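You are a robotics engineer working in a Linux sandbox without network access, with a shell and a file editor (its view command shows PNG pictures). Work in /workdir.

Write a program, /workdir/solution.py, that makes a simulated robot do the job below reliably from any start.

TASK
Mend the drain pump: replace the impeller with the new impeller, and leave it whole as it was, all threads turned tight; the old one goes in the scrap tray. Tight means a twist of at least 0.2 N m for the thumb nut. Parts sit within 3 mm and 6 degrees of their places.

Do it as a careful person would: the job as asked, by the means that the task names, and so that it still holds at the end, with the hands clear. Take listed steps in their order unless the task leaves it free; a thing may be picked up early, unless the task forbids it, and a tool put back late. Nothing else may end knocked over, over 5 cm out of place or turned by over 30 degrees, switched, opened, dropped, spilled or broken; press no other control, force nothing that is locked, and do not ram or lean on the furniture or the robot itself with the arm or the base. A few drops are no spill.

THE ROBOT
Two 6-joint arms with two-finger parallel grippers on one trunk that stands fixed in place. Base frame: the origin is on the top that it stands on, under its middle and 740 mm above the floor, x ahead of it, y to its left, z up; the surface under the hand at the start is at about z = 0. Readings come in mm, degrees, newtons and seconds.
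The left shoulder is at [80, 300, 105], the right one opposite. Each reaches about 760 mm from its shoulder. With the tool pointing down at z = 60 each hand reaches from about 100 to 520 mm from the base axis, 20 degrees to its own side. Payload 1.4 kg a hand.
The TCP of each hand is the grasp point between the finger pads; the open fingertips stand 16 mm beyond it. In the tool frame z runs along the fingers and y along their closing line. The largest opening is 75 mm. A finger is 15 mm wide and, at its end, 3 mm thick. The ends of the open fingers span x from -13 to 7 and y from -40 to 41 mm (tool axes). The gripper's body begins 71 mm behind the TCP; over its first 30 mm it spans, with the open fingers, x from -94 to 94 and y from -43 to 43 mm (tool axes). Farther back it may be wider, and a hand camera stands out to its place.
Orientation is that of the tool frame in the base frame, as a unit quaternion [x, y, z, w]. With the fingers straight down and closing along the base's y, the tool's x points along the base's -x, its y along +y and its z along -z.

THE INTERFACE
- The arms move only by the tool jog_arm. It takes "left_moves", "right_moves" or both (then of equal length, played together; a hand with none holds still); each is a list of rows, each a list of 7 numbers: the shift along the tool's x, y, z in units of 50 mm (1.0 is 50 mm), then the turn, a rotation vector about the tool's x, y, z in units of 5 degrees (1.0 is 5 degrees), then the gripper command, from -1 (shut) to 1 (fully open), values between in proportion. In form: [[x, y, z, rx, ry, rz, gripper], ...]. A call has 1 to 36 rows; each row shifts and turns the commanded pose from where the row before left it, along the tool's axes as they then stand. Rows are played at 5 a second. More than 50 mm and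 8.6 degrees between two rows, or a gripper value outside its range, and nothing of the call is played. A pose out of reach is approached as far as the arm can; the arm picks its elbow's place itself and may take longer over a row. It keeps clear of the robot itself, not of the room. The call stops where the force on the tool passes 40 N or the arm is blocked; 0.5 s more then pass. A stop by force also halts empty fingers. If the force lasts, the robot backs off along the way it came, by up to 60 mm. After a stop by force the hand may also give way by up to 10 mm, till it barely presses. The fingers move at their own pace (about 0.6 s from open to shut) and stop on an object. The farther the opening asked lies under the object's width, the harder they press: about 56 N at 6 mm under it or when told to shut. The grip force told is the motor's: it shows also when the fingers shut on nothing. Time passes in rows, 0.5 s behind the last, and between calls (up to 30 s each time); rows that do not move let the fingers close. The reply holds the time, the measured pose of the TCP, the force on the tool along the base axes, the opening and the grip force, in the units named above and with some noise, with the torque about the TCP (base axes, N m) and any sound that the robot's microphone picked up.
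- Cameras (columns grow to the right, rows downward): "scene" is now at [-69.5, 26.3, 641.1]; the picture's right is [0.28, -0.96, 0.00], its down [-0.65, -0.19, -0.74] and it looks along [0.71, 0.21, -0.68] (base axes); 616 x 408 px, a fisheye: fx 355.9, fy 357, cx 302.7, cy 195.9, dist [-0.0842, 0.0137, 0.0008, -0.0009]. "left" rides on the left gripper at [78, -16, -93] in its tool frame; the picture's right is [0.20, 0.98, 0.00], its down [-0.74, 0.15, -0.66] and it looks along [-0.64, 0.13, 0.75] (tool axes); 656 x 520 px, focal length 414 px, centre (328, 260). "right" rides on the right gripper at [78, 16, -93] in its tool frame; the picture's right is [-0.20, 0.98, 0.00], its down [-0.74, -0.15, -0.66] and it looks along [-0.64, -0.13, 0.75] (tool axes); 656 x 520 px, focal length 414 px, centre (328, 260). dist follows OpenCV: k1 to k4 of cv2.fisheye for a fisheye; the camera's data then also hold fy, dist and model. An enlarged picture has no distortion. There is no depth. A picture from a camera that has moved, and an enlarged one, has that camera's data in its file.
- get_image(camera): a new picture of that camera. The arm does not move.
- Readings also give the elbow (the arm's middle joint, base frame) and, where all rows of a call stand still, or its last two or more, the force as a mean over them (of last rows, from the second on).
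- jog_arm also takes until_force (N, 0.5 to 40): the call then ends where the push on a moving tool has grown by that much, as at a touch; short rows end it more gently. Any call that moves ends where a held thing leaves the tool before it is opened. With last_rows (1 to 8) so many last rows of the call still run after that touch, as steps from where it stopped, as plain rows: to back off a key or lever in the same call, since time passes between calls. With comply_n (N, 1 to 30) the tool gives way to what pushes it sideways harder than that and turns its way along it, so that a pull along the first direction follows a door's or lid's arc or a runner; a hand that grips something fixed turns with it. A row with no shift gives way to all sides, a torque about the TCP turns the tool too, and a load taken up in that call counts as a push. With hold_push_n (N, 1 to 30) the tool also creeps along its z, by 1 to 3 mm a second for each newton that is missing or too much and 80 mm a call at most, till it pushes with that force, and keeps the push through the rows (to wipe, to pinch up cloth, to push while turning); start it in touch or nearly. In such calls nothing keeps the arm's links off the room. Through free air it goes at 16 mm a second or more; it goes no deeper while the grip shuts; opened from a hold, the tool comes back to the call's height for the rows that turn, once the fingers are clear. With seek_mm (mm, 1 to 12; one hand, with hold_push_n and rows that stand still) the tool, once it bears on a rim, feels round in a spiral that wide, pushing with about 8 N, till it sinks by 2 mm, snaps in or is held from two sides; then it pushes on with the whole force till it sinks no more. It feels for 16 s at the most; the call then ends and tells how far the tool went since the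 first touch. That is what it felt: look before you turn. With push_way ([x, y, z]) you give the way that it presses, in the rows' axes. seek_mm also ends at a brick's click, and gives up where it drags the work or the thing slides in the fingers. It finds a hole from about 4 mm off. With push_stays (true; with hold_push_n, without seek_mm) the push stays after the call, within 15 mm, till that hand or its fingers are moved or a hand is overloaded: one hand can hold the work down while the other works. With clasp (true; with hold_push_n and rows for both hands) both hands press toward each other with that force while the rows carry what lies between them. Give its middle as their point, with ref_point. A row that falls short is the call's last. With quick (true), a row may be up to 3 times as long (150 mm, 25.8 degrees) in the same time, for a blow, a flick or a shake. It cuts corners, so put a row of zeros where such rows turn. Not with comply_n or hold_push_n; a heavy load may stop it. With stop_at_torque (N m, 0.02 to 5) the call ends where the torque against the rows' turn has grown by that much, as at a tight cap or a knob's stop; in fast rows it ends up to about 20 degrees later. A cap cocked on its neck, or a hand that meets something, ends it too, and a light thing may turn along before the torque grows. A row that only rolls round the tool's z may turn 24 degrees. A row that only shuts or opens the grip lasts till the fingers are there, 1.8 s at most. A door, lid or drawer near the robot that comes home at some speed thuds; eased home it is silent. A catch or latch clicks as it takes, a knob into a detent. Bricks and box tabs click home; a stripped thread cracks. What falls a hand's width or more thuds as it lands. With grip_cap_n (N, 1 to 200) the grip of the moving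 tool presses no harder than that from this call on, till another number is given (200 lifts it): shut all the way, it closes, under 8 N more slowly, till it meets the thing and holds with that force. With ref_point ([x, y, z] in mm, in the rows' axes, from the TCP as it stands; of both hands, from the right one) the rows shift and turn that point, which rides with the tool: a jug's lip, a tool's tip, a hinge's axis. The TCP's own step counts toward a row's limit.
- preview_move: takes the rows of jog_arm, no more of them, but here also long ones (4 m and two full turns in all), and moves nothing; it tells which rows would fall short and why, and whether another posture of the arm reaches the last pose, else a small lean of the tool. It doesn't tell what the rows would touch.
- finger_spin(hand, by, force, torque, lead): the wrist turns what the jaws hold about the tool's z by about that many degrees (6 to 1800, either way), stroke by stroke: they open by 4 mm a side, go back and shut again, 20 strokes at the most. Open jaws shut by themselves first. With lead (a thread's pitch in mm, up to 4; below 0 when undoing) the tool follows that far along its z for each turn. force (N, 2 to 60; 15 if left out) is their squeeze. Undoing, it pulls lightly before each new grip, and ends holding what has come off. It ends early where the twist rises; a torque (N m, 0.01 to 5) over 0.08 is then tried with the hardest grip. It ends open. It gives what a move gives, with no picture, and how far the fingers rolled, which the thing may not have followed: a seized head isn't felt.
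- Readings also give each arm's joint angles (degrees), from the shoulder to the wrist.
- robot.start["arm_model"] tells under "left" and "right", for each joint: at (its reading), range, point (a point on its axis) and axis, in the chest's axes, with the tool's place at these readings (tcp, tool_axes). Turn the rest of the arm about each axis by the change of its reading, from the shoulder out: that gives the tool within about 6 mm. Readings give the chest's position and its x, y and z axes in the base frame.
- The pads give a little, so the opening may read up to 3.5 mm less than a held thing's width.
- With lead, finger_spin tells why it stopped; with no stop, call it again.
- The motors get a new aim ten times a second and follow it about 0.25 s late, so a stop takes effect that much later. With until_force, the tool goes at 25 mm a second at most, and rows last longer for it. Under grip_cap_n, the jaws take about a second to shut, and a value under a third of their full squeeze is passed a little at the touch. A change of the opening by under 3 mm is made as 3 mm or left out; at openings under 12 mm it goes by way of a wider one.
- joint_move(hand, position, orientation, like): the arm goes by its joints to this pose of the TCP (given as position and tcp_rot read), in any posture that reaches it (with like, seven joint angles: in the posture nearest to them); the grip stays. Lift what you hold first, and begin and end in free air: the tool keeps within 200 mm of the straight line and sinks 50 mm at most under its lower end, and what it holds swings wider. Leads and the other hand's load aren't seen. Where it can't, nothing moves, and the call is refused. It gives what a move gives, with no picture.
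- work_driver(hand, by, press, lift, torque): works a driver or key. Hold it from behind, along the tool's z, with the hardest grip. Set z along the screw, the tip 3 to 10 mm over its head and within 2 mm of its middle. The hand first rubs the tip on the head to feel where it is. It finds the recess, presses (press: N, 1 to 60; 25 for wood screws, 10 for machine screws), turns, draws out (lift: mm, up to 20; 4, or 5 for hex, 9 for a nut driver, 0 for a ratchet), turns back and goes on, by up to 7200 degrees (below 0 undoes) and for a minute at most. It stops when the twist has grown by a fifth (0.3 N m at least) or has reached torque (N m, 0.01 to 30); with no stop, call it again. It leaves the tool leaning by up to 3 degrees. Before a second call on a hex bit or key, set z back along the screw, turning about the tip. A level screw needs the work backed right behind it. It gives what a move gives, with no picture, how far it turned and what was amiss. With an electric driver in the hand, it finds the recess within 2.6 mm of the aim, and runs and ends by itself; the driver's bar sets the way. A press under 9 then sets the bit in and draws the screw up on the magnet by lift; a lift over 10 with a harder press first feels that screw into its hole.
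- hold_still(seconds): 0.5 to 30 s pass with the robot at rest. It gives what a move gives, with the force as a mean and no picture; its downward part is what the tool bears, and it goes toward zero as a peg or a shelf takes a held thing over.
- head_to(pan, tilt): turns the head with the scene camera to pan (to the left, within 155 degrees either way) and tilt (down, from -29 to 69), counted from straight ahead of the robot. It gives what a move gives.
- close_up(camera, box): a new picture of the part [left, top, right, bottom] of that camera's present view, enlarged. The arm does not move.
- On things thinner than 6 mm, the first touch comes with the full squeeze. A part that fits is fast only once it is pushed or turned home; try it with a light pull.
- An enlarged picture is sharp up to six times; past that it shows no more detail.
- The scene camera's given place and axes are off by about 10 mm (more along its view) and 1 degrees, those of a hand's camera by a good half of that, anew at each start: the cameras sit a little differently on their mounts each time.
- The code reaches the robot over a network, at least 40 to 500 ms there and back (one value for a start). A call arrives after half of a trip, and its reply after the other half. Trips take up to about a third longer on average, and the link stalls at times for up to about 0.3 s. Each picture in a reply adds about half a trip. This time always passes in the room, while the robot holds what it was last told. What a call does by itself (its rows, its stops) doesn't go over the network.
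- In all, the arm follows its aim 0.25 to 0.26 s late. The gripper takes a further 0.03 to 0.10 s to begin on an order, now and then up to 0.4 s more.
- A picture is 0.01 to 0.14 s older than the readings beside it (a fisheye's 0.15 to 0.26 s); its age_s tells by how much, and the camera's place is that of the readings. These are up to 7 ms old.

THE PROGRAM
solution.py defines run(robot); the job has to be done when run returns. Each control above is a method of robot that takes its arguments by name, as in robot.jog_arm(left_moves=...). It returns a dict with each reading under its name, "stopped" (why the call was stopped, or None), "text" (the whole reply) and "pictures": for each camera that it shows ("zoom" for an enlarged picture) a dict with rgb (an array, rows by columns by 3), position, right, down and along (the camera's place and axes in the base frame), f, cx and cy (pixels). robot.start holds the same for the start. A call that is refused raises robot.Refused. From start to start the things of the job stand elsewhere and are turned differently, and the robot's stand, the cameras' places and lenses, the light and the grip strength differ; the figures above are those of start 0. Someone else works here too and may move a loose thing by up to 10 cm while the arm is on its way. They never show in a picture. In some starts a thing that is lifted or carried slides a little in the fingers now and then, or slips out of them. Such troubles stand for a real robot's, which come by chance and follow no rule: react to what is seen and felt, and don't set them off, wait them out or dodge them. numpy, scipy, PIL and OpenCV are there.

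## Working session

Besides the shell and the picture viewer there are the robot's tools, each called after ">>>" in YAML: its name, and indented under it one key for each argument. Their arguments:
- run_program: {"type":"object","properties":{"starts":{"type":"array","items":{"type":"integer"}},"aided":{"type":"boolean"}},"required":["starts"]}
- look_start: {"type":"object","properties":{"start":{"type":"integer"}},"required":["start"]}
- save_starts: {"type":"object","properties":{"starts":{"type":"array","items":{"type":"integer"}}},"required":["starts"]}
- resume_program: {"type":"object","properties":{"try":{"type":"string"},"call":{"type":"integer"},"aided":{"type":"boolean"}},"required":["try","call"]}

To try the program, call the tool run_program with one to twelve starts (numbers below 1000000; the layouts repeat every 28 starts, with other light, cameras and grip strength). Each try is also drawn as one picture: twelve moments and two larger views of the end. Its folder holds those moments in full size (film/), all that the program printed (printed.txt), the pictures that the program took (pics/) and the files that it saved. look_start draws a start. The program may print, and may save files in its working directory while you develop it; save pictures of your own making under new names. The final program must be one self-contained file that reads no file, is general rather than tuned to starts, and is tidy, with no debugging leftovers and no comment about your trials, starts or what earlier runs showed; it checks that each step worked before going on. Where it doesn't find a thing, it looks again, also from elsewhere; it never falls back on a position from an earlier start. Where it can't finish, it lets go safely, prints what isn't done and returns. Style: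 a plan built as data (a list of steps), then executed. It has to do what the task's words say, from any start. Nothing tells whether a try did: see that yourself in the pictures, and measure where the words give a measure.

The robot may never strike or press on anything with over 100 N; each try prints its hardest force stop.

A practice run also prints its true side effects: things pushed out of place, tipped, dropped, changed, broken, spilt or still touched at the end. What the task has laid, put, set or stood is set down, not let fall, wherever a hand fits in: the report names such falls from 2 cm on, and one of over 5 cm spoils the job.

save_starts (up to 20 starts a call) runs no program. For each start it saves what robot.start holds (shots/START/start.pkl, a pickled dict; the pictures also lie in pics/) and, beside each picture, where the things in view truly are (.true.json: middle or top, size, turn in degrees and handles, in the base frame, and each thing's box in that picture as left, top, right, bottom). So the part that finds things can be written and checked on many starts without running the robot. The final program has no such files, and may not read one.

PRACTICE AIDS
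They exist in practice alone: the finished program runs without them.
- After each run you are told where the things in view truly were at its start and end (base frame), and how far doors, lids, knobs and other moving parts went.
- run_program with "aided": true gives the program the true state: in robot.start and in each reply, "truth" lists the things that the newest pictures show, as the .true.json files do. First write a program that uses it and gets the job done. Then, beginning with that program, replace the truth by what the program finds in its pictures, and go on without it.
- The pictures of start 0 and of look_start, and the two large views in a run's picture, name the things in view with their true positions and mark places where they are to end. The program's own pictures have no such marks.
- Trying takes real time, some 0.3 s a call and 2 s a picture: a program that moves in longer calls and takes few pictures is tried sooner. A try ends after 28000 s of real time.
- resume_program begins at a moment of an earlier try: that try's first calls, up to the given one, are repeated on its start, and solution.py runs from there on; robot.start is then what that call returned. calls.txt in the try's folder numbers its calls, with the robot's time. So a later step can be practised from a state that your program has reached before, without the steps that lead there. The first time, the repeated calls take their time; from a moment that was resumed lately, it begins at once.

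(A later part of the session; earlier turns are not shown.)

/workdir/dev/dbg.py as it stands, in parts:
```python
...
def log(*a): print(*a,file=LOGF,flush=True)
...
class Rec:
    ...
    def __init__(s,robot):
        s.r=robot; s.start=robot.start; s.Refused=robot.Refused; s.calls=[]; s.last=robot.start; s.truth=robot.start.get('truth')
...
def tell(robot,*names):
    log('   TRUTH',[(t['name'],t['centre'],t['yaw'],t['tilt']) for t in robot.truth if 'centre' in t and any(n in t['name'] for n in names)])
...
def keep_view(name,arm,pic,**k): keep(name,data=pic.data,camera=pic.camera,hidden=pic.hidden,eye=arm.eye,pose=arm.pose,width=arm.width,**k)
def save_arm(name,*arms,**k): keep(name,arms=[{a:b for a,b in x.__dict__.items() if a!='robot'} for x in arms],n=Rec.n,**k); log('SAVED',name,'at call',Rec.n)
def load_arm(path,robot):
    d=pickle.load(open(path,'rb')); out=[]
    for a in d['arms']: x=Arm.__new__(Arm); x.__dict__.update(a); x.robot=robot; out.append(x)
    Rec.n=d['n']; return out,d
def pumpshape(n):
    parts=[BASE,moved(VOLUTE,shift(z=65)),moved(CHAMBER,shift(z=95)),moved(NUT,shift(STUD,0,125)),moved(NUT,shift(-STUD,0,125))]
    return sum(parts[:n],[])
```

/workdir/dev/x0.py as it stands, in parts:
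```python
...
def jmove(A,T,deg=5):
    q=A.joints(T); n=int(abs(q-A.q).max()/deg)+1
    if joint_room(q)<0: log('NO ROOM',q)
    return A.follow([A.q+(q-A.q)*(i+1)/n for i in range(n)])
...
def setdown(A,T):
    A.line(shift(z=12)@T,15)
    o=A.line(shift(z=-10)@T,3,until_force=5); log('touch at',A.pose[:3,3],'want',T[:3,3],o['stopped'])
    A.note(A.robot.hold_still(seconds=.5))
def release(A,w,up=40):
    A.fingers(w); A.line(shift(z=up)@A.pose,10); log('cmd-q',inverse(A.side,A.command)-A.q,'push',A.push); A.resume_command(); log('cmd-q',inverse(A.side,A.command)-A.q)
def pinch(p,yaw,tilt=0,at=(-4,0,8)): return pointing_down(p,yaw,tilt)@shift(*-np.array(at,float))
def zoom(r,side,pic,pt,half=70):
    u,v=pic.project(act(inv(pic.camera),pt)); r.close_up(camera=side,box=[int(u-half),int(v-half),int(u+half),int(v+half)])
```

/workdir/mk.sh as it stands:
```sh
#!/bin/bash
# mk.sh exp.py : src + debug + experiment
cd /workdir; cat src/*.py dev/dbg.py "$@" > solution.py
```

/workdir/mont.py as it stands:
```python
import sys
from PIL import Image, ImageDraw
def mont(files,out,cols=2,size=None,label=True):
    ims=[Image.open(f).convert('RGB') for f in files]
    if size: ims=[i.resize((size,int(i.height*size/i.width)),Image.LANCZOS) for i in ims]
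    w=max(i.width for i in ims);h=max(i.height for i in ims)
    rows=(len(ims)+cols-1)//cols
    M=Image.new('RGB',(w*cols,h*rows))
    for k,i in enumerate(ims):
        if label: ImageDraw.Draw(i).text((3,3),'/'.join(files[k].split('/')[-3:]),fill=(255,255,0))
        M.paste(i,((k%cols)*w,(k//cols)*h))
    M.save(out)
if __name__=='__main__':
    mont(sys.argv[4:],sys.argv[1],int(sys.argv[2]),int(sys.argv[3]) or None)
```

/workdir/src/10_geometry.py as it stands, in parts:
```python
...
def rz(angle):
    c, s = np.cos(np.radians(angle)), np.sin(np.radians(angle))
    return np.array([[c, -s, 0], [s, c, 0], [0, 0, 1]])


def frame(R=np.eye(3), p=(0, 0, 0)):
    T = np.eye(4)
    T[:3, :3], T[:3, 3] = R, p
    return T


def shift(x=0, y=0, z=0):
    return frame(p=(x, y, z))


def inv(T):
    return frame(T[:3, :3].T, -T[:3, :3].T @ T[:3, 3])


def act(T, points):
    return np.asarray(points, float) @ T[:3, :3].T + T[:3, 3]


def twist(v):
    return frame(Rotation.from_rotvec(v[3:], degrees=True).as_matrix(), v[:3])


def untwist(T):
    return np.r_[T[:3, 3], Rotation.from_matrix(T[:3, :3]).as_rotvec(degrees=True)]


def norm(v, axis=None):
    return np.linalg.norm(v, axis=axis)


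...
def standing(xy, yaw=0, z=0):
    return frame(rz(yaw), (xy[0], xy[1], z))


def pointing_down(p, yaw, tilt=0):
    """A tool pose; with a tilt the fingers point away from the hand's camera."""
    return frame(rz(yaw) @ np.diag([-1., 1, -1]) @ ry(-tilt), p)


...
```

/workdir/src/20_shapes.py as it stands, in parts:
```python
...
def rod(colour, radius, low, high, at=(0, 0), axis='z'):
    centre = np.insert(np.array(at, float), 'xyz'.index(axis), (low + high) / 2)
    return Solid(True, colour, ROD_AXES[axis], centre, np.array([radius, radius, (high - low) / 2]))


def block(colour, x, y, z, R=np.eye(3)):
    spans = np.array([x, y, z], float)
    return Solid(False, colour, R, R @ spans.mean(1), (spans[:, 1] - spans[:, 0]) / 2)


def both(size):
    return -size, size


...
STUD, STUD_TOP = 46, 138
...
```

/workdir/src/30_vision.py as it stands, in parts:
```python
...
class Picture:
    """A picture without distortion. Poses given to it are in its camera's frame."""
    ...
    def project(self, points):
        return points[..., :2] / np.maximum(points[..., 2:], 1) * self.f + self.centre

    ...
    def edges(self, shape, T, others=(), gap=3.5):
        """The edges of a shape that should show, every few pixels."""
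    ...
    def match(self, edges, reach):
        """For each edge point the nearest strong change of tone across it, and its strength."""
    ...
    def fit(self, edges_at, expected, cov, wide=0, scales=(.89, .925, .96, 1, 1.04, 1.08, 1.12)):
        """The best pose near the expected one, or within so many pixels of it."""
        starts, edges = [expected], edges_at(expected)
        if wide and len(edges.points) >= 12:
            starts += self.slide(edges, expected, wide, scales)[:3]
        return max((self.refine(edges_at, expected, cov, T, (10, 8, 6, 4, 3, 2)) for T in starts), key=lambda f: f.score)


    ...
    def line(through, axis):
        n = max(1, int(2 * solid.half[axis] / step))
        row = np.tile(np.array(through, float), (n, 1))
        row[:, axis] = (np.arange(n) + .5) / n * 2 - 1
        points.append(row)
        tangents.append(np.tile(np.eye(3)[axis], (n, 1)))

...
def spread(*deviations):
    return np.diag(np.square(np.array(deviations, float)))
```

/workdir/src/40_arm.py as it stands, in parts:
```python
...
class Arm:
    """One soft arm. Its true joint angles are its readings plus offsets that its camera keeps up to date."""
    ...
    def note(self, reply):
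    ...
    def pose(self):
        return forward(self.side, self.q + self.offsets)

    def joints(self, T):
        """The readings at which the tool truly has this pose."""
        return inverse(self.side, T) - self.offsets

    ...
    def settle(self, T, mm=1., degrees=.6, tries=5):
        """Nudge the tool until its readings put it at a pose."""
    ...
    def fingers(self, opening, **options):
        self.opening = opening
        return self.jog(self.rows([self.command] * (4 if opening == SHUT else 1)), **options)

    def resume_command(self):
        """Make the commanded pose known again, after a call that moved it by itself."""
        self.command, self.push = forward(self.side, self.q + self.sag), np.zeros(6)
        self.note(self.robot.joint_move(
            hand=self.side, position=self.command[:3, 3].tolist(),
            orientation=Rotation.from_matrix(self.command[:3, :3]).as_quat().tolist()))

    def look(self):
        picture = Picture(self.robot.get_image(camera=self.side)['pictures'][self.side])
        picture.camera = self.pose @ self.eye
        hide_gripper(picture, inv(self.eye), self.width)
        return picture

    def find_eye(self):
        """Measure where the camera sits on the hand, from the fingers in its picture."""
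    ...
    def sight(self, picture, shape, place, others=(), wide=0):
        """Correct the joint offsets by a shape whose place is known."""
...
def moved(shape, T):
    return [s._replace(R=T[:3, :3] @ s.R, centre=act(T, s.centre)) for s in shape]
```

View /tmp/m.png

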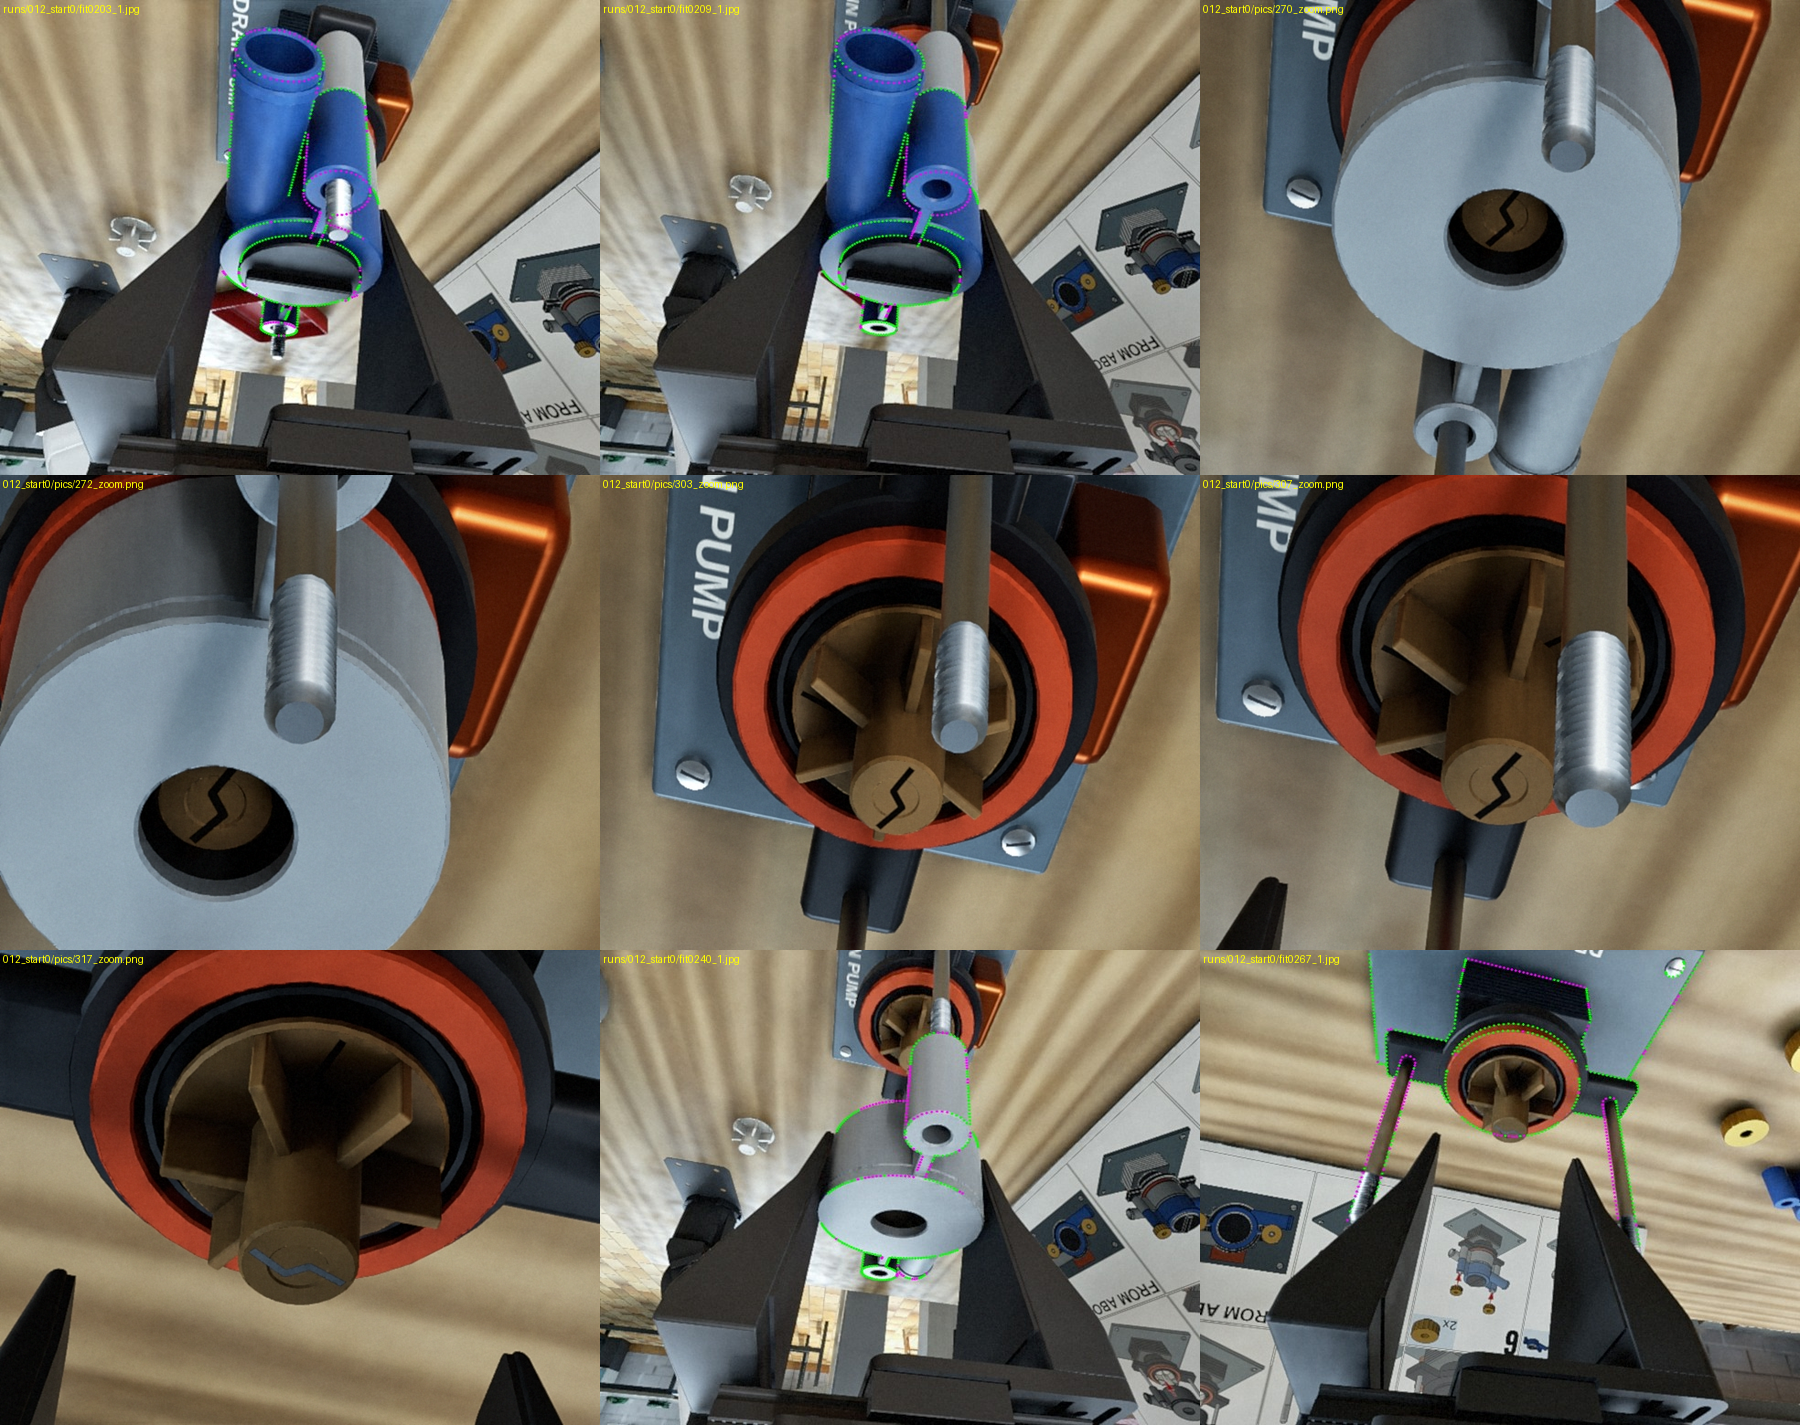

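```bash
cd /workdir
cat > dev/e10.py <<'EOF'
def run(robot):
    r=Rec(robot); (A,),d=load_arm('/workdir/runs/012_start0/open.pkl',r); W=standing((250,50),-90)
    A.line(shift(z=60)@A.pose,20); jmove(A,pointing_down((200,300,190),0,15))
    B=Arm.__new__(Arm); st=r.start; r.start=dict(r.hold_still(seconds=.5),pictures=r.get_image(camera='right')['pictures']); B.__init__(r,'right'); B.resume_command()
    B.line(pointing_down((270,-280,150),20,10),30); log(B.find_eye(),untwist(inv(B.mount)@B.eye))
    S=pumpshape(1); yaw=50
    jmove(B,pinch((230,-60,185),yaw,20)); B.sight(B.look(),S,W,wide=70)
    B.opening=32; jmove(B,pinch((250,50,170),yaw,20)); B.sight(B.look(),S,W,wide=40)
    T=pinch((250,50,86),yaw,20); log(B.joints(T))
    B.line(shift(z=20)@T,12); B.sight(B.look(),S,W); B.line(T,7); pic=B.look(); B.sight(pic,S,W); B.settle(T,1.5,1,2); pic=B.look(); B.sight(pic,S,W); keep_view('g',B,pic); log('miss',untwist(inv(T)@B.pose))
    save_arm('pre',A,B)
    B.fingers(0); P=B.pose; G=inv(P)@W@shift(z=64); B.look(); tell(r,'impeller','seal')
    for k in range(1,12):
        B.line(shift(z=5*k)@P,5); log('rise',B.pose[2,3]-P[2,3])
        if B.pose[2,3]-P[2,3]>25: break
    pic=B.look(); B.sight(pic,S,W); keep_view('u',B,pic); tell(r,'impeller','seal'); zoom(r,'right',pic,(250,50,75),70)
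    B.line(shift(z=60)@B.pose,15); jmove(B,pinch((269,-249,170),0,20)); jmove(B,pinch((269,-249,70),0,20)); pic=B.look(); keep_view('t',B,pic)
    setdown(B,shift(z=4-(B.pose@G)[2,3])@B.pose); release(B,32,80); pic=B.look(); keep_view('t2',B,pic); tell(r,'impeller')
    jmove(B,pinch((230,-60,185),yaw,20)); 
    for k,(yaw,z) in enumerate(((50,170),(50,120),(20,110),(90,120))):
        B.line(pinch((250,50,z),yaw,20),20); pic=B.look(); B.sight(pic,S,W,wide=30); keep_view(f's{k}',B,pic); zoom(r,'right',pic,(250,50,70),55)
    B.line(shift(z=50)@B.pose,20); jmove(B,pinch((200,-131,170),60,15)); 
    for k,(yaw,z) in enumerate(((60,110),(100,70),(60,55))):
        jmove(B,pinch((130,-131,z),yaw,10)); pic=B.look(); keep_view(f'n{k}',B,pic); zoom(r,'right',pic,(130,-131,12),70)
    log(r.truth); save_arm('bare',A,B)
EOF
./mk.sh dev/x0.py dev/e10.py
```

```text
(no output)
```

>>> resume_program:
  try: "runs/012_start0"
  call: 268
  aided: true

```text
start 0: the program crashed; ended at 535 s after 43 calls; force stops 0; side effects: none; picture: runs/013_start0/film.png
truly, at the start (base frame, mm): pump volute middle [250.0, 44.0, 80.0], turned -90.0 degrees; lint chamber middle [250.0, 57.0, 112.0], turned -90.0 degrees; new impeller middle [130.0, -131.0, 12.0], turned -48.0 degrees; thumb nut middle [250.0, 96.0, 132.0], turned -90.0 degrees; thumb nut middle [250.0, 4.0, 132.0], turned -90.0 degrees; scrap top [269.0, -249.0, 4.0], turned -51.0 degrees; scrap tray middle [269.0, -249.0, 11.0], turned -51.0 degrees; pump leaflet middle [521.0, 12.0, 133.0], turned -94.0 degrees
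truly, at the end (base frame, mm): seal ring middle [250.0, 50.0, 63.0], turned -89.0 degrees; pump volute middle [339.0, 437.0, 15.0], turned -90.0 degrees; lint chamber middle [331.0, 330.0, 17.0], turned -88.0 degrees; new impeller middle [130.0, -131.0, 12.0], turned -48.0 degrees; thumb nut middle [228.0, 206.0, 8.0], turned -112.0 degrees; thumb nut middle [289.0, 213.0, 8.0], turned -46.0 degrees; impeller middle [267.0, -243.0, 16.0], turned -139.0 degrees; scrap top [269.0, -249.0, 4.0], turned -51.0 degrees; pump leaflet middle [521.0, 12.0, 133.0], turned -94.0 degrees; scrap tray middle [269.0, -249.0, 11.0], turned -51.0 degrees
Traceback (most recent call last):
  File "solution.py", line 645, in run
    B.line(pinch((250,50,z),yaw,20),20); pic=B.look(); B.sight(pic,S,W,wide=30); keep_view(f's{k}',B,pic); zoom(r,'right',pic,(250,50,70),55)
                                                                                                           ~~~~^^^^^^^^^^^^^^^^^^^^^^^^^^^^^^
  File "solution.py", line 624, in zoom
    u,v=pic.project(act(inv(pic.camera),pt)); r.close_up(camera=side,box=[int(u-half),int(v-half),int(u+half),int(v+half)])
                                              ~~~~~~~~~~^^^^^^^^^^^^^^^^^^^^^^^^^^^^^^^^^^^^^^^^^^^^^^^^^^^^^^^^^^^^^^^^^^^
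  File "solution.py", line 563, in f
    try: r=getattr(s.r,name)(**k)
           ~~~~~~~~~~~~~~~~~^^^^^
Refused: -7 is not a number from 0 to 520
```

```bash
cd /workdir; cat runs/013_start0/log.txt | cut -c1-200; ls runs/013_start0/pics | grep zoom.png
```

```text
#269 t482.3 jog_ar l n3 [243.7, 41.9, 178.9] F [-2.6, 5.7, -4.1] [-0.14, -0.06, -0.04] w 49.9 0.0 
#270 t485.2 jog_ar l n11 [206.9, 296.5, 188.8] F [2.4, -3.5, 2.6] [0.03, -0.07, 0.1] w 49.9 0.1 
#271 hold_still {'seconds': 0.5}
#272 get_image {'camera': 'right'}
#273 t487.9 joint_ r n0 [398.0, -294.9, 120.6] F [-0.9, 0.7, 0.3] [-0.01, -0.01, 0.02] w 75.0 0.1 
#274 t489.7 jog_ar r n5 [269.1, -278.7, 148.8] F [5.1, -0.3, 3.0] [-0.06, -0.02, -0.03] w 75.0 0.2 
#275 get_image {'camera': 'right'}
   fit 275.1 find_eye score 0.97 n 128 moved [ 0.94 -0.79  2.29 -0.13  0.16  0.05] sd [0.17 0.19 0.38 0.17 0.22 0.32] 0.2s
True [ 1.05  1.67 -1.24 -0.18 -0.04 -0.1 ]
#276 t492.9 jog_ar r n10 [225.5, -62.3, 190.0] F [-3.4, -4.0, -5.4] [0.02, 0.08, 0.1] w 75.0 0.0 
#277 get_image {'camera': 'right'}
   fit 277.1 sight score 0.88 n 348 moved [-2.05  0.21 -3.45 -1.22  0.47 -1.54] sd [0.38 0.28 0.49 0.17 0.17 0.18] 0.4s
#278 t495.5 jog_ar r n5 [246.5, 41.9, 171.5] F [-3.2, -7.3, -3.5] [0.01, 0.08, 0.09] w 31.5 0.0 
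#279 get_image {'camera': 'right'}
   fit 279.1 sight score 0.74 n 300 moved [ 0.46 -1.92  1.71  0.01  0.02 -0.14] sd [0.28 0.31 0.42 0.15 0.12 0.2 ] 0.4s
[61.62 18.06 91.51 51.19 93.33 12.96]
#280 t498.4 jog_ar r n6 [245.4, 45.8, 104.6] F [2.9, 4.5, 2.4] [-0.07, 0.06, 0.06] w 31.5 0.1 
#281 get_image {'camera': 'right'}
   fit 281.1 sight score 0.75 n 543 moved [-1.71  0.21  1.29  0.2   0.11 -0.17] sd [0.13 0.13 0.18 0.1  0.07 0.1 ] 0.1s
#282 t500.2 jog_ar r n3 [245.0, 45.5, 93.4] F [3.1, 5.1, 4.7] [-0.09, 0.16, 0.0] w 31.5 0.1 
#283 get_image {'camera': 'right'}
   fit 283.1 sight score 0.74 n 561 moved [-0.33  0.3  -0.1   0.07 -0.14  0.13] sd [0.12 0.12 0.17 0.09 0.06 0.09] 0.1s
#284 t501.7 jog_ar r n1 [245.5, 45.2, 93.1] F [-3.2, -6.3, -1.0] [0.15, -0.01, 0.01] w 31.5 0.0 
#285 t502.7 jog_ar r n1 [245.0, 45.7, 93.0] F [-3.3, -7.0, -0.4] [0.14, -0.01, 0.06] w 31.5 0.0 
#286 get_image {'camera': 'right'}
   fit 286.1 sight score 0.74 n 562 moved [-0.09  0.01 -0.39  0.01 -0.05  0.03] sd [0.12 0.12 0.16 0.08 0.05 0.09] 0.1s
miss [ 0.25  0.04 -3.3  -0.24 -0.09  0.02]
SAVED pre at call 286
#287 t505.0 jog_ar r n4 [245.1, 45.6, 93.1] F [-2.6, -5.1, 0.0] [0.15, 0.0, 0.0] w 13.8 55.8 
#288 get_image {'camera': 'right'}
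   TRUTH [('seal ring', [250.0, 50.0, 63.0], -89.0, 0), ('new impeller', [130.0, -131.0, 12.0], -48.0, 0), ('impeller', [250.0, 50.0, 76.0], -90.0, 0)]
#289 t506.4 jog_ar r n1 [245.5, 45.0, 93.9] F [-2.5, -2.0, -8.3] [-0.03, 0.05, -0.02] w 13.8 55.9 
rise 0.7942976667364974
#290 t507.6 jog_ar r n2 [244.7, 45.1, 94.0] F [-3.5, -7.1, -10.8] [0.25, -0.03, 0.04] w 13.8 56.1 
rise 0.8972854286623999
#291 t509.0 jog_ar r n3 [245.4, 45.0, 94.4] F [-2.2, -3.7, -11.6] [0.3, -0.12, -0.04] w 13.8 56.5 
rise 1.3178989864330788
#292 t510.5 jog_ar r n4 [244.9, 44.1, 110.0] F [1.7, 1.8, -1.9] [0.03, 0.0, 0.01] w 13.8 55.7  heard: pop
rise 16.887442555606327
#293 t511.7 jog_ar r n2 [243.9, 45.2, 117.9] F [-0.9, -2.9, -1.9] [0.09, 0.0, 0.05] w 13.8 56.3 
rise 24.799520115082203
#294 t512.8 jog_ar r n2 [244.7, 44.7, 122.1] F [-1.5, -1.9, -2.8] [0.07, -0.03, -0.03] w 13.8 56.6 
rise 28.993128858040336
#295 get_image {'camera': 'right'}
   fit 295.1 sight score 0.71 n 503 moved [ 1.21 -0.2   0.59 -0.1   0.07 -0.24] sd [0.14 0.16 0.2  0.11 0.07 0.11] 0.1s
   TRUTH [('seal ring', [250.0, 50.0, 63.0], -89.0, 0), ('new impeller', [130.0, -131.0, 12.0], -48.0, 0), ('impeller', [249.0, 50.0, 105.0], -89.0, 1)]
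#296 close_up {'camera': 'right', 'box': [251, 78, 391, 218]}
#297 t515.2 jog_ar r n4 [243.8, 43.3, 180.3] F [-1.3, -4.8, -5.1] [0.09, -0.05, 0.03] w 13.8 55.9 
#298 t518.0 jog_ar r n10 [264.6, -246.8, 177.9] F [3.7, 2.1, 3.7] [-0.03, 0.0, 0.03] w 13.8 55.9 
#299 t519.8 jog_ar r n5 [262.7, -244.5, 76.7] F [2.7, 1.5, 2.7] [-0.02, -0.02, -0.07] w 13.8 56.2 
#300 get_image {'camera': 'right'}
#301 t521.5 jog_ar r n2 [262.8, -242.8, 46.7] F [0.6, 0.1, 3.0] [0.0, 0.09, 0.03] w 13.8 55.8 
#302 t523.6 jog_ar r n8 [262.0, -243.1, 33.1] F [-1.2, -0.7, -0.7] [-0.04, 0.0, -0.02] w 13.8 56.1 {'until_force': 5} stopped in row 7 (right hand): the force on the tool changed by as much as was ask
touch at [ 262.13 -244.48   33.66] want [ 262.69 -245.92   35.3 ] stopped in row 7 (right hand): the force on the tool changed by as much as was asked; the commanded pose now lies on the row's line, a
#303 hold_still {'seconds': 0.5}
#304 t526.0 jog_ar r n1 [261.8, -243.0, 32.6] F [-1.8, -0.7, -2.2] [-0.01, -0.03, 0.04] w 31.8 0.1 
#305 t528.4 jog_ar r n8 [261.4, -243.7, 110.8] F [-0.9, 0.2, -2.1] [0.04, -0.1, -0.01] w 31.8 0.0 
cmd-q [ 0.16 -0.49 -0.4   0.43  0.01  0.01] push [-0.    0.02 -0.4   0.65  0.   -0.  ]
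#306 t529.4 joint_ r n0 [261.2, -243.2, 110.6] F [-0.2, 0.3, 1.9] [-0.02, 0.03, 0.01] w 31.8 0.0 
cmd-q [-0.14 -0.1   0.03 -0.05  0.01 -0.03]
#307 get_image {'camera': 'right'}
   TRUTH [('new impeller', [130.0, -131.0, 12.0], -48.0, 0), ('impeller', [267.0, -243.0, 16.0], -139.0, 0)]
#308 t532.2 jog_ar r n8 [223.7, -64.8, 189.4] F [-2.1, -4.8, -6.3] [0.09, -0.05, -0.01] w 31.8 0.0 
#309 t534.2 jog_ar r n6 [245.5, 44.0, 175.8] F [-2.6, -7.7, -4.7] [0.11, -0.04, 0.07] w 31.8 0.1 
#310 get_image {'camera': 'right'}
   fit 310.1 sight score 0.74 n 278 moved [ 0.65 -0.75 -0.9  -0.13 -0.05  0.08] sd [0.28 0.32 0.42 0.17 0.12 0.21] 0.4s
REFUSED close_up -7 is not a number from 0 to 520
318_zoom.png
348_zoom.png
```

```bash
cd /workdir && sed -i 's/u,v=pic.project(act(inv(pic.camera),pt)); r.close_up/u,v=pic.project(act(inv(pic.camera),pt)).clip(half,pic.size-half); r.close_up/' dev/x0.py && cat > dev/e11.py <<'EOF'
def run(robot):
    r=Rec(robot); (A,B),d=load_arm('/workdir/runs/013_start0/pre.pkl',r); W=standing((250,50),-90); Rec.n=310
    B.note(r.hold_still(seconds=.5)); B.resume_command(); S=pumpshape(1)
    for k,(yaw,z) in enumerate(((50,120),(20,105),(90,120))):
        B.line(pinch((250,50,z),yaw,20),20); pic=B.look(); B.sight(pic,S,W,wide=30); keep_view(f's{k}',B,pic); zoom(r,'right',pic,(250,50,70),55)
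    B.line(shift(z=50)@B.pose,20); jmove(B,pinch((200,-131,170),60,15)); 
    for k,(yaw,z) in enumerate(((60,110),(100,70),(60,50))):
        jmove(B,pinch((130,-131,z),yaw,10)); pic=B.look(); keep_view(f'n{k}',B,pic); zoom(r,'right',pic,(130,-131,12),70)
    log(r.truth); save_arm('bare',A,B)
EOF
./mk.sh dev/x0.py dev/e11.py
```

```text
(no output)
```

>>> resume_program:
  try: "runs/013_start0"
  call: 310
  aided: true

```text
start 0: the program ran to its end; ended at 560 s after 22 calls; force stops 0; side effects: none; picture: runs/014_start0/film.png
truly, at the start (base frame, mm): pump volute middle [250.0, 44.0, 80.0], turned -90.0 degrees; lint chamber middle [250.0, 57.0, 112.0], turned -90.0 degrees; new impeller middle [130.0, -131.0, 12.0], turned -48.0 degrees; thumb nut middle [250.0, 96.0, 132.0], turned -90.0 degrees; thumb nut middle [250.0, 4.0, 132.0], turned -90.0 degrees; scrap top [269.0, -249.0, 4.0], turned -51.0 degrees; scrap tray middle [269.0, -249.0, 11.0], turned -51.0 degrees; pump leaflet middle [521.0, 12.0, 133.0], turned -94.0 degrees
truly, at the end (base frame, mm): seal ring middle [250.0, 50.0, 63.0], turned -89.0 degrees; pump volute middle [339.0, 437.0, 15.0], turned -90.0 degrees; lint chamber middle [331.0, 330.0, 17.0], turned -88.0 degrees; new impeller middle [130.0, -131.0, 12.0], turned -48.0 degrees; thumb nut middle [228.0, 206.0, 8.0], turned -112.0 degrees; thumb nut middle [289.0, 213.0, 8.0], turned -46.0 degrees; impeller middle [267.0, -243.0, 16.0], turned -139.0 degrees; scrap tray middle [269.0, -249.0, 11.0], turned -51.0 degrees; pump leaflet middle [521.0, 12.0, 133.0], turned -94.0 degrees
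```

```bash
cd /workdir; P=runs/014_start0; tail -3 $P/log.txt; python mont.py /tmp/m.png 3 560 runs/013_start0/pics/348_zoom.png $P/pics/*_zoom.png runs/013_start0/fit0286_1.jpg $(ls runs/013_start0/pics/*right.png | tail -2 | head -1)
```

```text
#332 close_up {'camera': 'right', 'box': [256, 92, 396, 232]}
[{'name': 'seal ring', 'centre': [250.0, 50.0, 63.0], 'size': [58.0, 58.0, 5.0], 'yaw': -89.0, 'tilt': 0, 'foot_top_z': [60.0, 65.0]}, {'name': 'pump volute', 'centre': [339.0, 437.0, 15.0], 'size': [120.0, 56.0, 30.0], 'yaw': -90.0, 'tilt': 0, 'foot_top_z': [0.0, 30.0]}, {'name': 'lint chamber', 'centre': [331.0, 330.0, 17.0], 'size': [122.0, 56.0, 34.0], 'yaw': -88.0, 'tilt': 0, 'foot_top_z': [0.0, 34.0]}, {'name': 'new impeller', 'centre': [130.0, -131.0, 12.0], 'size': [38.0, 38.0, 24.0], 'yaw': -48.0, 'tilt': 0, 'foot_top_z': [0.0, 24.0]}, {'name': 'thumb nut', 'centre': [228.0, 206.0, 8.0], 'size': [26.0, 26.0, 15.0], 'yaw': -112.0, 'tilt': 0, 'foot_top_z': [0.0, 15.0]}, {'name': 'thumb nut', 'centre': [289.0, 213.0, 8.0], 'size': [26.0, 26.0, 15.0], 'yaw': -46.0, 'tilt': 0, 'foot_top_z': [0.0, 15.0]}, {'name': 'impeller', 'centre': [267.0, -243.0, 16.0], 'size': [38.0, 38.0, 24.0], 'yaw': -139.0, 'tilt': 0, 'foot_top_z': [4.0, 28.0]}, {'name': 'scrap', 'top': [269.0, -249.0, 4.0], 'size': [104.0, 94.0], 'yaw': -51.0}, {'name': 'scrap tray', 'centre': [269.0, -249.0, 11.0], 'size': [110.0, 100.0, 22.0], 'yaw': -51.0, 'tilt': 0, 'foot_top_z': [0.0, 22.0]}, {'name': 'pump leaflet', 'centre': [521.0, 12.0, 133.0], 'size': [420.0, 193.0, 265.0], 'yaw': -94.0, 'tilt': 0, 'foot_top_z': [0.0, 265.0]}]
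SAVED bare at call 332
```

View /tmp/m.png

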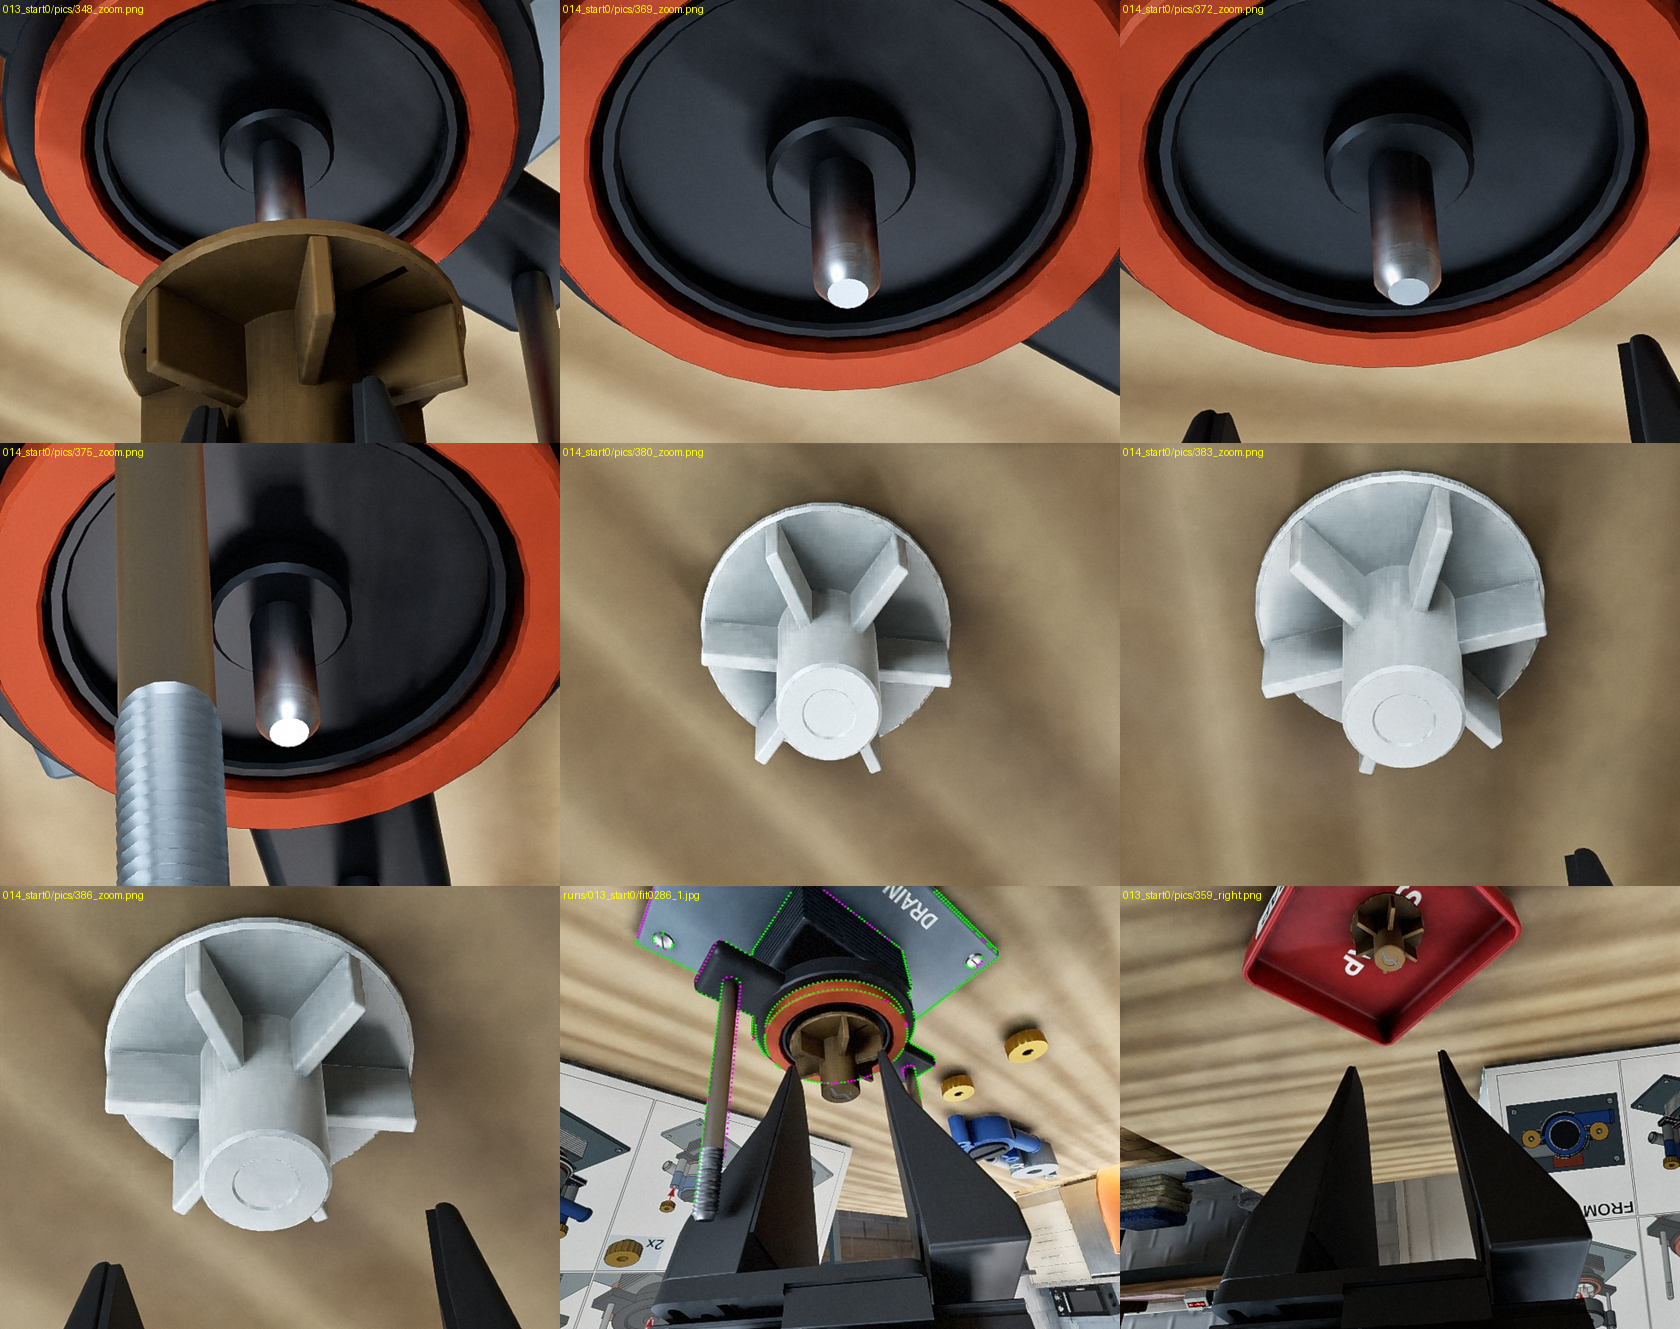

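```bash
cd /workdir
cat > dev/lib.py <<'EOF'
import glob,sys
_src=''.join(open(f).read() for f in sorted(glob.glob('/workdir/src/*.py')))
exec(compile(_src,'src','exec'))
import pickle,time,os,json
from PIL import Image
np.set_printoptions(precision=2,suppress=True,linewidth=200)
def overlay(pic,edges_at,T,scale=1):
    im=cv2.resize((255*(pic.rgb/255.)**.8).astype('uint8'),None,fx=scale,fy=scale,interpolation=cv2.INTER_CUBIC)
    e=edges_at(T)
    if len(e.points):
        g,w=pic.match(e,2); ok=(norm(g-e.pixels,1)<1)&(w>0)
        for p,o in zip(e.pixels,ok): cv2.circle(im,tuple(int(x) for x in ((p+.5)*scale-.5)*16),12,(0,255,0) if o else (255,0,255),-1,cv2.LINE_AA,4)
    return im
def view(path):
    d=pickle.load(open(path,'rb')); p=Picture(d['data']); p.camera=d['camera']; p.hidden=d['hidden']; p.d=d; return p
def loadpic(png):
    d=json.load(open(png[:-4]+'.json')); d['rgb']=np.array(Image.open(png).convert('RGB')); return d
def sheet(ims,out,cols=3):
    h=max(i.shape[0] for i in ims); w=max(i.shape[1] for i in ims); M=np.zeros((h*((len(ims)+cols-1)//cols),w*cols,3),'uint8')
    for k,i in enumerate(ims): M[k//cols*h:k//cols*h+i.shape[0],k%cols*w:k%cols*w+i.shape[1]]=i
    Image.fromarray(M).save(out)
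EOF
cat > dev/bundle2.py <<'EOF'
exec(open('/workdir/dev/lib.py').read())
def owners(shape,pts):
    best=np.full(len(pts),9e9); own=np.zeros(len(pts),int); U=np.zeros_like(pts)
    for k,s in enumerate(shape):
        u=(pts-s.centre)@s.R/s.half
        if s.round: e=abs(np.hypot(u[:,0],u[:,1])-1)+np.maximum(abs(u[:,2])-1,0)
        else: e=np.sort(abs(abs(u)-1),1)[:,:2].sum(1)+np.maximum(abs(u).max(1)-1,0)
        m=e<best-1e-9; best[m]=e[m]; own[m]=k; U[m]=u[m]
    return own,U
def place(shape,own,U): return np.array([shape[o].centre+shape[o].R@(u*shape[o].half) for o,u in zip(own,U)])
def bundle(P,views,reaches=(6,5,4,3,3,2,2,2),prior=1.):
    names=list(P); x0=np.array([P[n] for n in names],float); x=x0.copy(); mk=lambda v: type('P',(),dict(zip(names,v)))
    n=len(x)
    for reach in reaches:
        H=np.zeros((n+6*len(views),)*2); g=np.zeros(len(H)); sc=[]
        for i,v in enumerate(views):
            pic,fn,T=v[:3]; sh=fn(mk(x)); e=pic.edges(sh,T,gap=2.5); goals,st=pic.match(e,reach); st=st*e.weights
            own,U=owners(sh,e.points); seen=act(T,e.points); miss=((goals-pic.project(seen))*e.normals).sum(1)
            sl=np.c_[e.normals,-(e.normals*seen[:,:2]).sum(1)/seen[:,2]]*(pic.f/seen[:,2:])@T[:3,:3]
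            J=np.zeros((len(miss),len(H))); J[:,n+6*i:n+6*i+6]=np.c_[sl,np.radians(np.cross(e.points,sl))]
            C=np.array([s.centre for s in sh]);
            for k in range(n):
                s2=fn(mk(x+.01*np.eye(n)[k])); ch=[j for j,(a,b) in enumerate(zip(sh,s2)) if (a.centre!=b.centre).any() or (a.half!=b.half).any() or (a.R!=b.R).any()]
                m=np.isin(own,ch)
                if m.any(): J[m,k]=((place(s2,own[m],U[m])-place(sh,own[m],U[m]))/.01*sl[m]).sum(1)
            w=st/(1+(miss/max(.6,reach/3))**2)**2/3; H+=J.T@(J*w[:,None]); g+=J.T@(w*miss); sc.append((st*(abs(miss)<1)).sum()/e.weights.sum())
        H[:n,:n]+=np.eye(n)/prior**2; g[:n]-=(x-x0)/prior**2; H[n:,n:]+=np.eye(len(H)-n)/9
        d=np.linalg.solve(H,g); x+=d[:n]
        for i,v in enumerate(views): v[2]=v[2]@twist(d[n+6*i:n+6*i+6])
    sd=np.sqrt(np.diag(np.linalg.inv(H)))[:n]; print('scores',np.array(sc)); print(', '.join(f'{a}={b:.2f}({c:.2f})' for a,b,c in zip(names,x,sd)))
    return mk(x)
if __name__=='__main__':
    P=dict(pw=49.9,ph=4.7,mx=29.8,my=21.9,mz=33,cx=18,cy=42.9,c0=8.8,c1=39.7,hr=32.8,h0=52.3,h1=59.7,ex=55.2,ey=10,e0=53,e1=58.7,rr=29.1,rt=64.5,ri=23,sr=2.5,st=137,sx=65.4,sy=40.3,
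      shr=2.5,sht=78,vr=27.8,vp=9.3,vpl=65.7,vpy=18.5,vpz=13.4,vb=7.9,vh=9,hole=3.5,cr=27.8,ch=25.6,cw=28.6,cp=9.3,cpl=67.7,cpy=18.4,cpz=14,lr=20.4,lz=29.8,bx=2.8,by=17.7,bz=33.4,cb=7.9,cbz=30,vw=30,
      ir=19,it=2,hub=7,vl=18.5,vt=1,vz=14,nr=12.7,n0=5.4,nh=3)
    def base(p,shaft=False): return [block('slate', both(75), both(p.pw), (0, p.ph)),block('black', both(p.mx), both(p.my), (4.7, p.mz)),block('copper', both(p.cx), (22, p.cy), (p.c0, p.c1)),rod('black', 17, 33, 52.3),
      rod('black', p.hr, p.h0, p.h1),block('black', both(p.ex), both(p.ey), (p.e0, p.e1)),rod('red', p.rr, 59.7, p.rt),rod('black',p.ri,p.rt,p.rt+.05),
      *[rod('steel', 4, 4.7, 6.2, (x, y)) for x in both(p.sx) for y in both(p.sy)],*[rod('steel', p.sr, 58.7, p.st, (x, 0)) for x in both(STUD)]]+([rod('steel',p.shr,64,p.sht)] if shaft else [])
    def vol(p): return [rod('grey',p.vr,0,30),block('grey',both(40),both(1.5),(0,p.vw)),rod('grey',p.vp,0,p.vpl,(p.vpy,p.vpz),'x'),*[rod('grey',p.vb,0,30,(x,0)) for x in both(STUD)],rod('black',p.vh,30,30.05),*[rod('black',p.hole,30,30.05,(x,0)) for x in both(STUD)]]
    def cha(p): return [rod('blue',p.cr,0,p.ch),block('blue',both(40),both(1.5),(0,p.cw)),rod('blue',p.cp,-p.cpl,0,(-p.cpy,p.cpz),'x'),rod('black',p.lr,p.ch,p.lz),block('black',both(p.bx),both(p.by),(p.lz,p.bz)),*[rod('blue',p.cb,0,p.cbz,(x,0)) for x in both(STUD)],*[rod('black',p.hole,p.cbz,p.cbz+.05,(x,0)) for x in both(STUD)]]
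    def imp(p,c='white'): return [rod(c,p.ir,0,p.it),rod(c,p.hub,0,24),*[block(c,both(p.vl),both(p.vt),(0,p.vz),rz(a)) for a in (0,60,120)]]
    def nut(p): return [rod('brass',p.nr,p.n0,15),rod('brass',7.1,0,5.4),rod('black',p.nh,15,15.05)]
    W=standing((250,50),-90); V=[]; R='/workdir/runs/'
    def add(f,fn,T=None,wide=0):
        pic=view(R+f+'.pkl'); T=inv(pic.camera)@W if T is None else T(pic); p=type('P',(),P)
        fs=[pic.fit(lambda T: pic.edges(fn(p),T),T@frame(rz(a)),spread(6,6,6,2,2,8),wide) for a in ((0,20,40) if wide>40 else (0,))]
        V.append([pic,fn,max(fs,key=lambda f:f.score).pose])
    s3=lambda p: base(p)+moved(vol(p),shift(z=65))+moved(cha(p),shift(z=95)); s2=lambda p: base(p)+moved(vol(p),shift(z=65)); s1=lambda p: base(p)+moved(imp(p,'brown'),shift(z=64)); s0=lambda p: base(p,True)
    s5=lambda p: s3(p)+moved(nut(p),shift(46,0,125))+moved(nut(p),shift(-46,0,125))
    add('011_start0/v3',s3); add('012_start0/g3',s3); add('012_start0/v2',s2); add('012_start0/g2',s2)
    for f in ('v1','i0','i1','i2','i3'): add('012_start0/'+f,s1)
    for k in range(3): add(f'014_start0/s{k}',s0)
    add('012_start0/u3',cha,lambda p: inv(p.d['eye'])@p.d['G']); add('012_start0/u2',vol,lambda p: inv(p.d['eye'])@p.d['G'])
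    add('012_start0/p3',cha,lambda p: inv(p.camera)@standing((330,330),-90),30); add('012_start0/p2',vol,lambda p: inv(p.camera)@standing((335,445),-90),40)
    for k in range(3): add(f'014_start0/n{k}',imp,lambda p: inv(p.camera)@standing((130,-131),-48),50)
    for f in sorted(glob.glob(R+'005_start0/p*.pkl'))[:0]: print(pickle.load(open(f,'rb')).keys())
    p=bundle(P,V)
    sheet([overlay(v[0],lambda T: v[0].edges(v[1](p),T),v[2]) for v in [V[i] for i in (1,2,6,8,10,12,14,15,18)]],'/tmp/m.png')
EOF
time python dev/bundle2.py
```

```text
scores [0.83 0.72 0.86 0.75 0.88 0.8  0.87 0.93 0.86 0.89 0.91 0.88 0.84 0.8  0.92 0.94 0.91 0.9  0.87]
pw=49.87(0.07), ph=4.46(0.14), mx=29.89(0.08), my=22.14(0.08), mz=33.16(0.40), cx=17.97(0.20), cy=42.83(0.14), c0=8.68(0.43), c1=39.64(0.33), hr=32.92(0.07), h0=52.51(0.32), h1=59.09(0.27), ex=55.18(0.10), ey=10.12(0.12), e0=53.57(0.22), e1=58.66(0.18), rr=29.11(0.04), rt=64.11(0.09), ri=23.18(0.03), sr=2.63(0.02), st=137.08(0.16), sx=65.56(0.17), sy=40.11(0.14), shr=2.93(0.09), sht=77.30(0.30), vr=27.88(0.06), vp=9.20(0.36), vpl=65.63(0.66), vpy=18.65(0.28), vpz=13.62(0.56), vb=8.08(0.05), vh=9.23(0.05), hole=3.36(0.04), cr=27.43(0.08), ch=26.20(0.21), cw=28.74(0.49), cp=9.40(0.10), cpl=67.53(0.44), cpy=18.14(0.07), cpz=14.28(0.78), lr=20.38(0.08), lz=29.89(0.21), bx=2.76(0.90), by=17.80(0.47), bz=33.38(0.61), cb=7.91(0.05), cbz=29.78(0.20), vw=30.02(0.49), ir=19.17(0.08), it=1.65(0.28), hub=7.40(0.08), vl=18.52(0.11), vt=1.03(0.05), vz=12.01(0.14), nr=12.70(1.00), n0=5.40(1.00), nh=3.00(1.00)
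real	0m13.809s
user	0m20.703s
sys	0m0.264s
```

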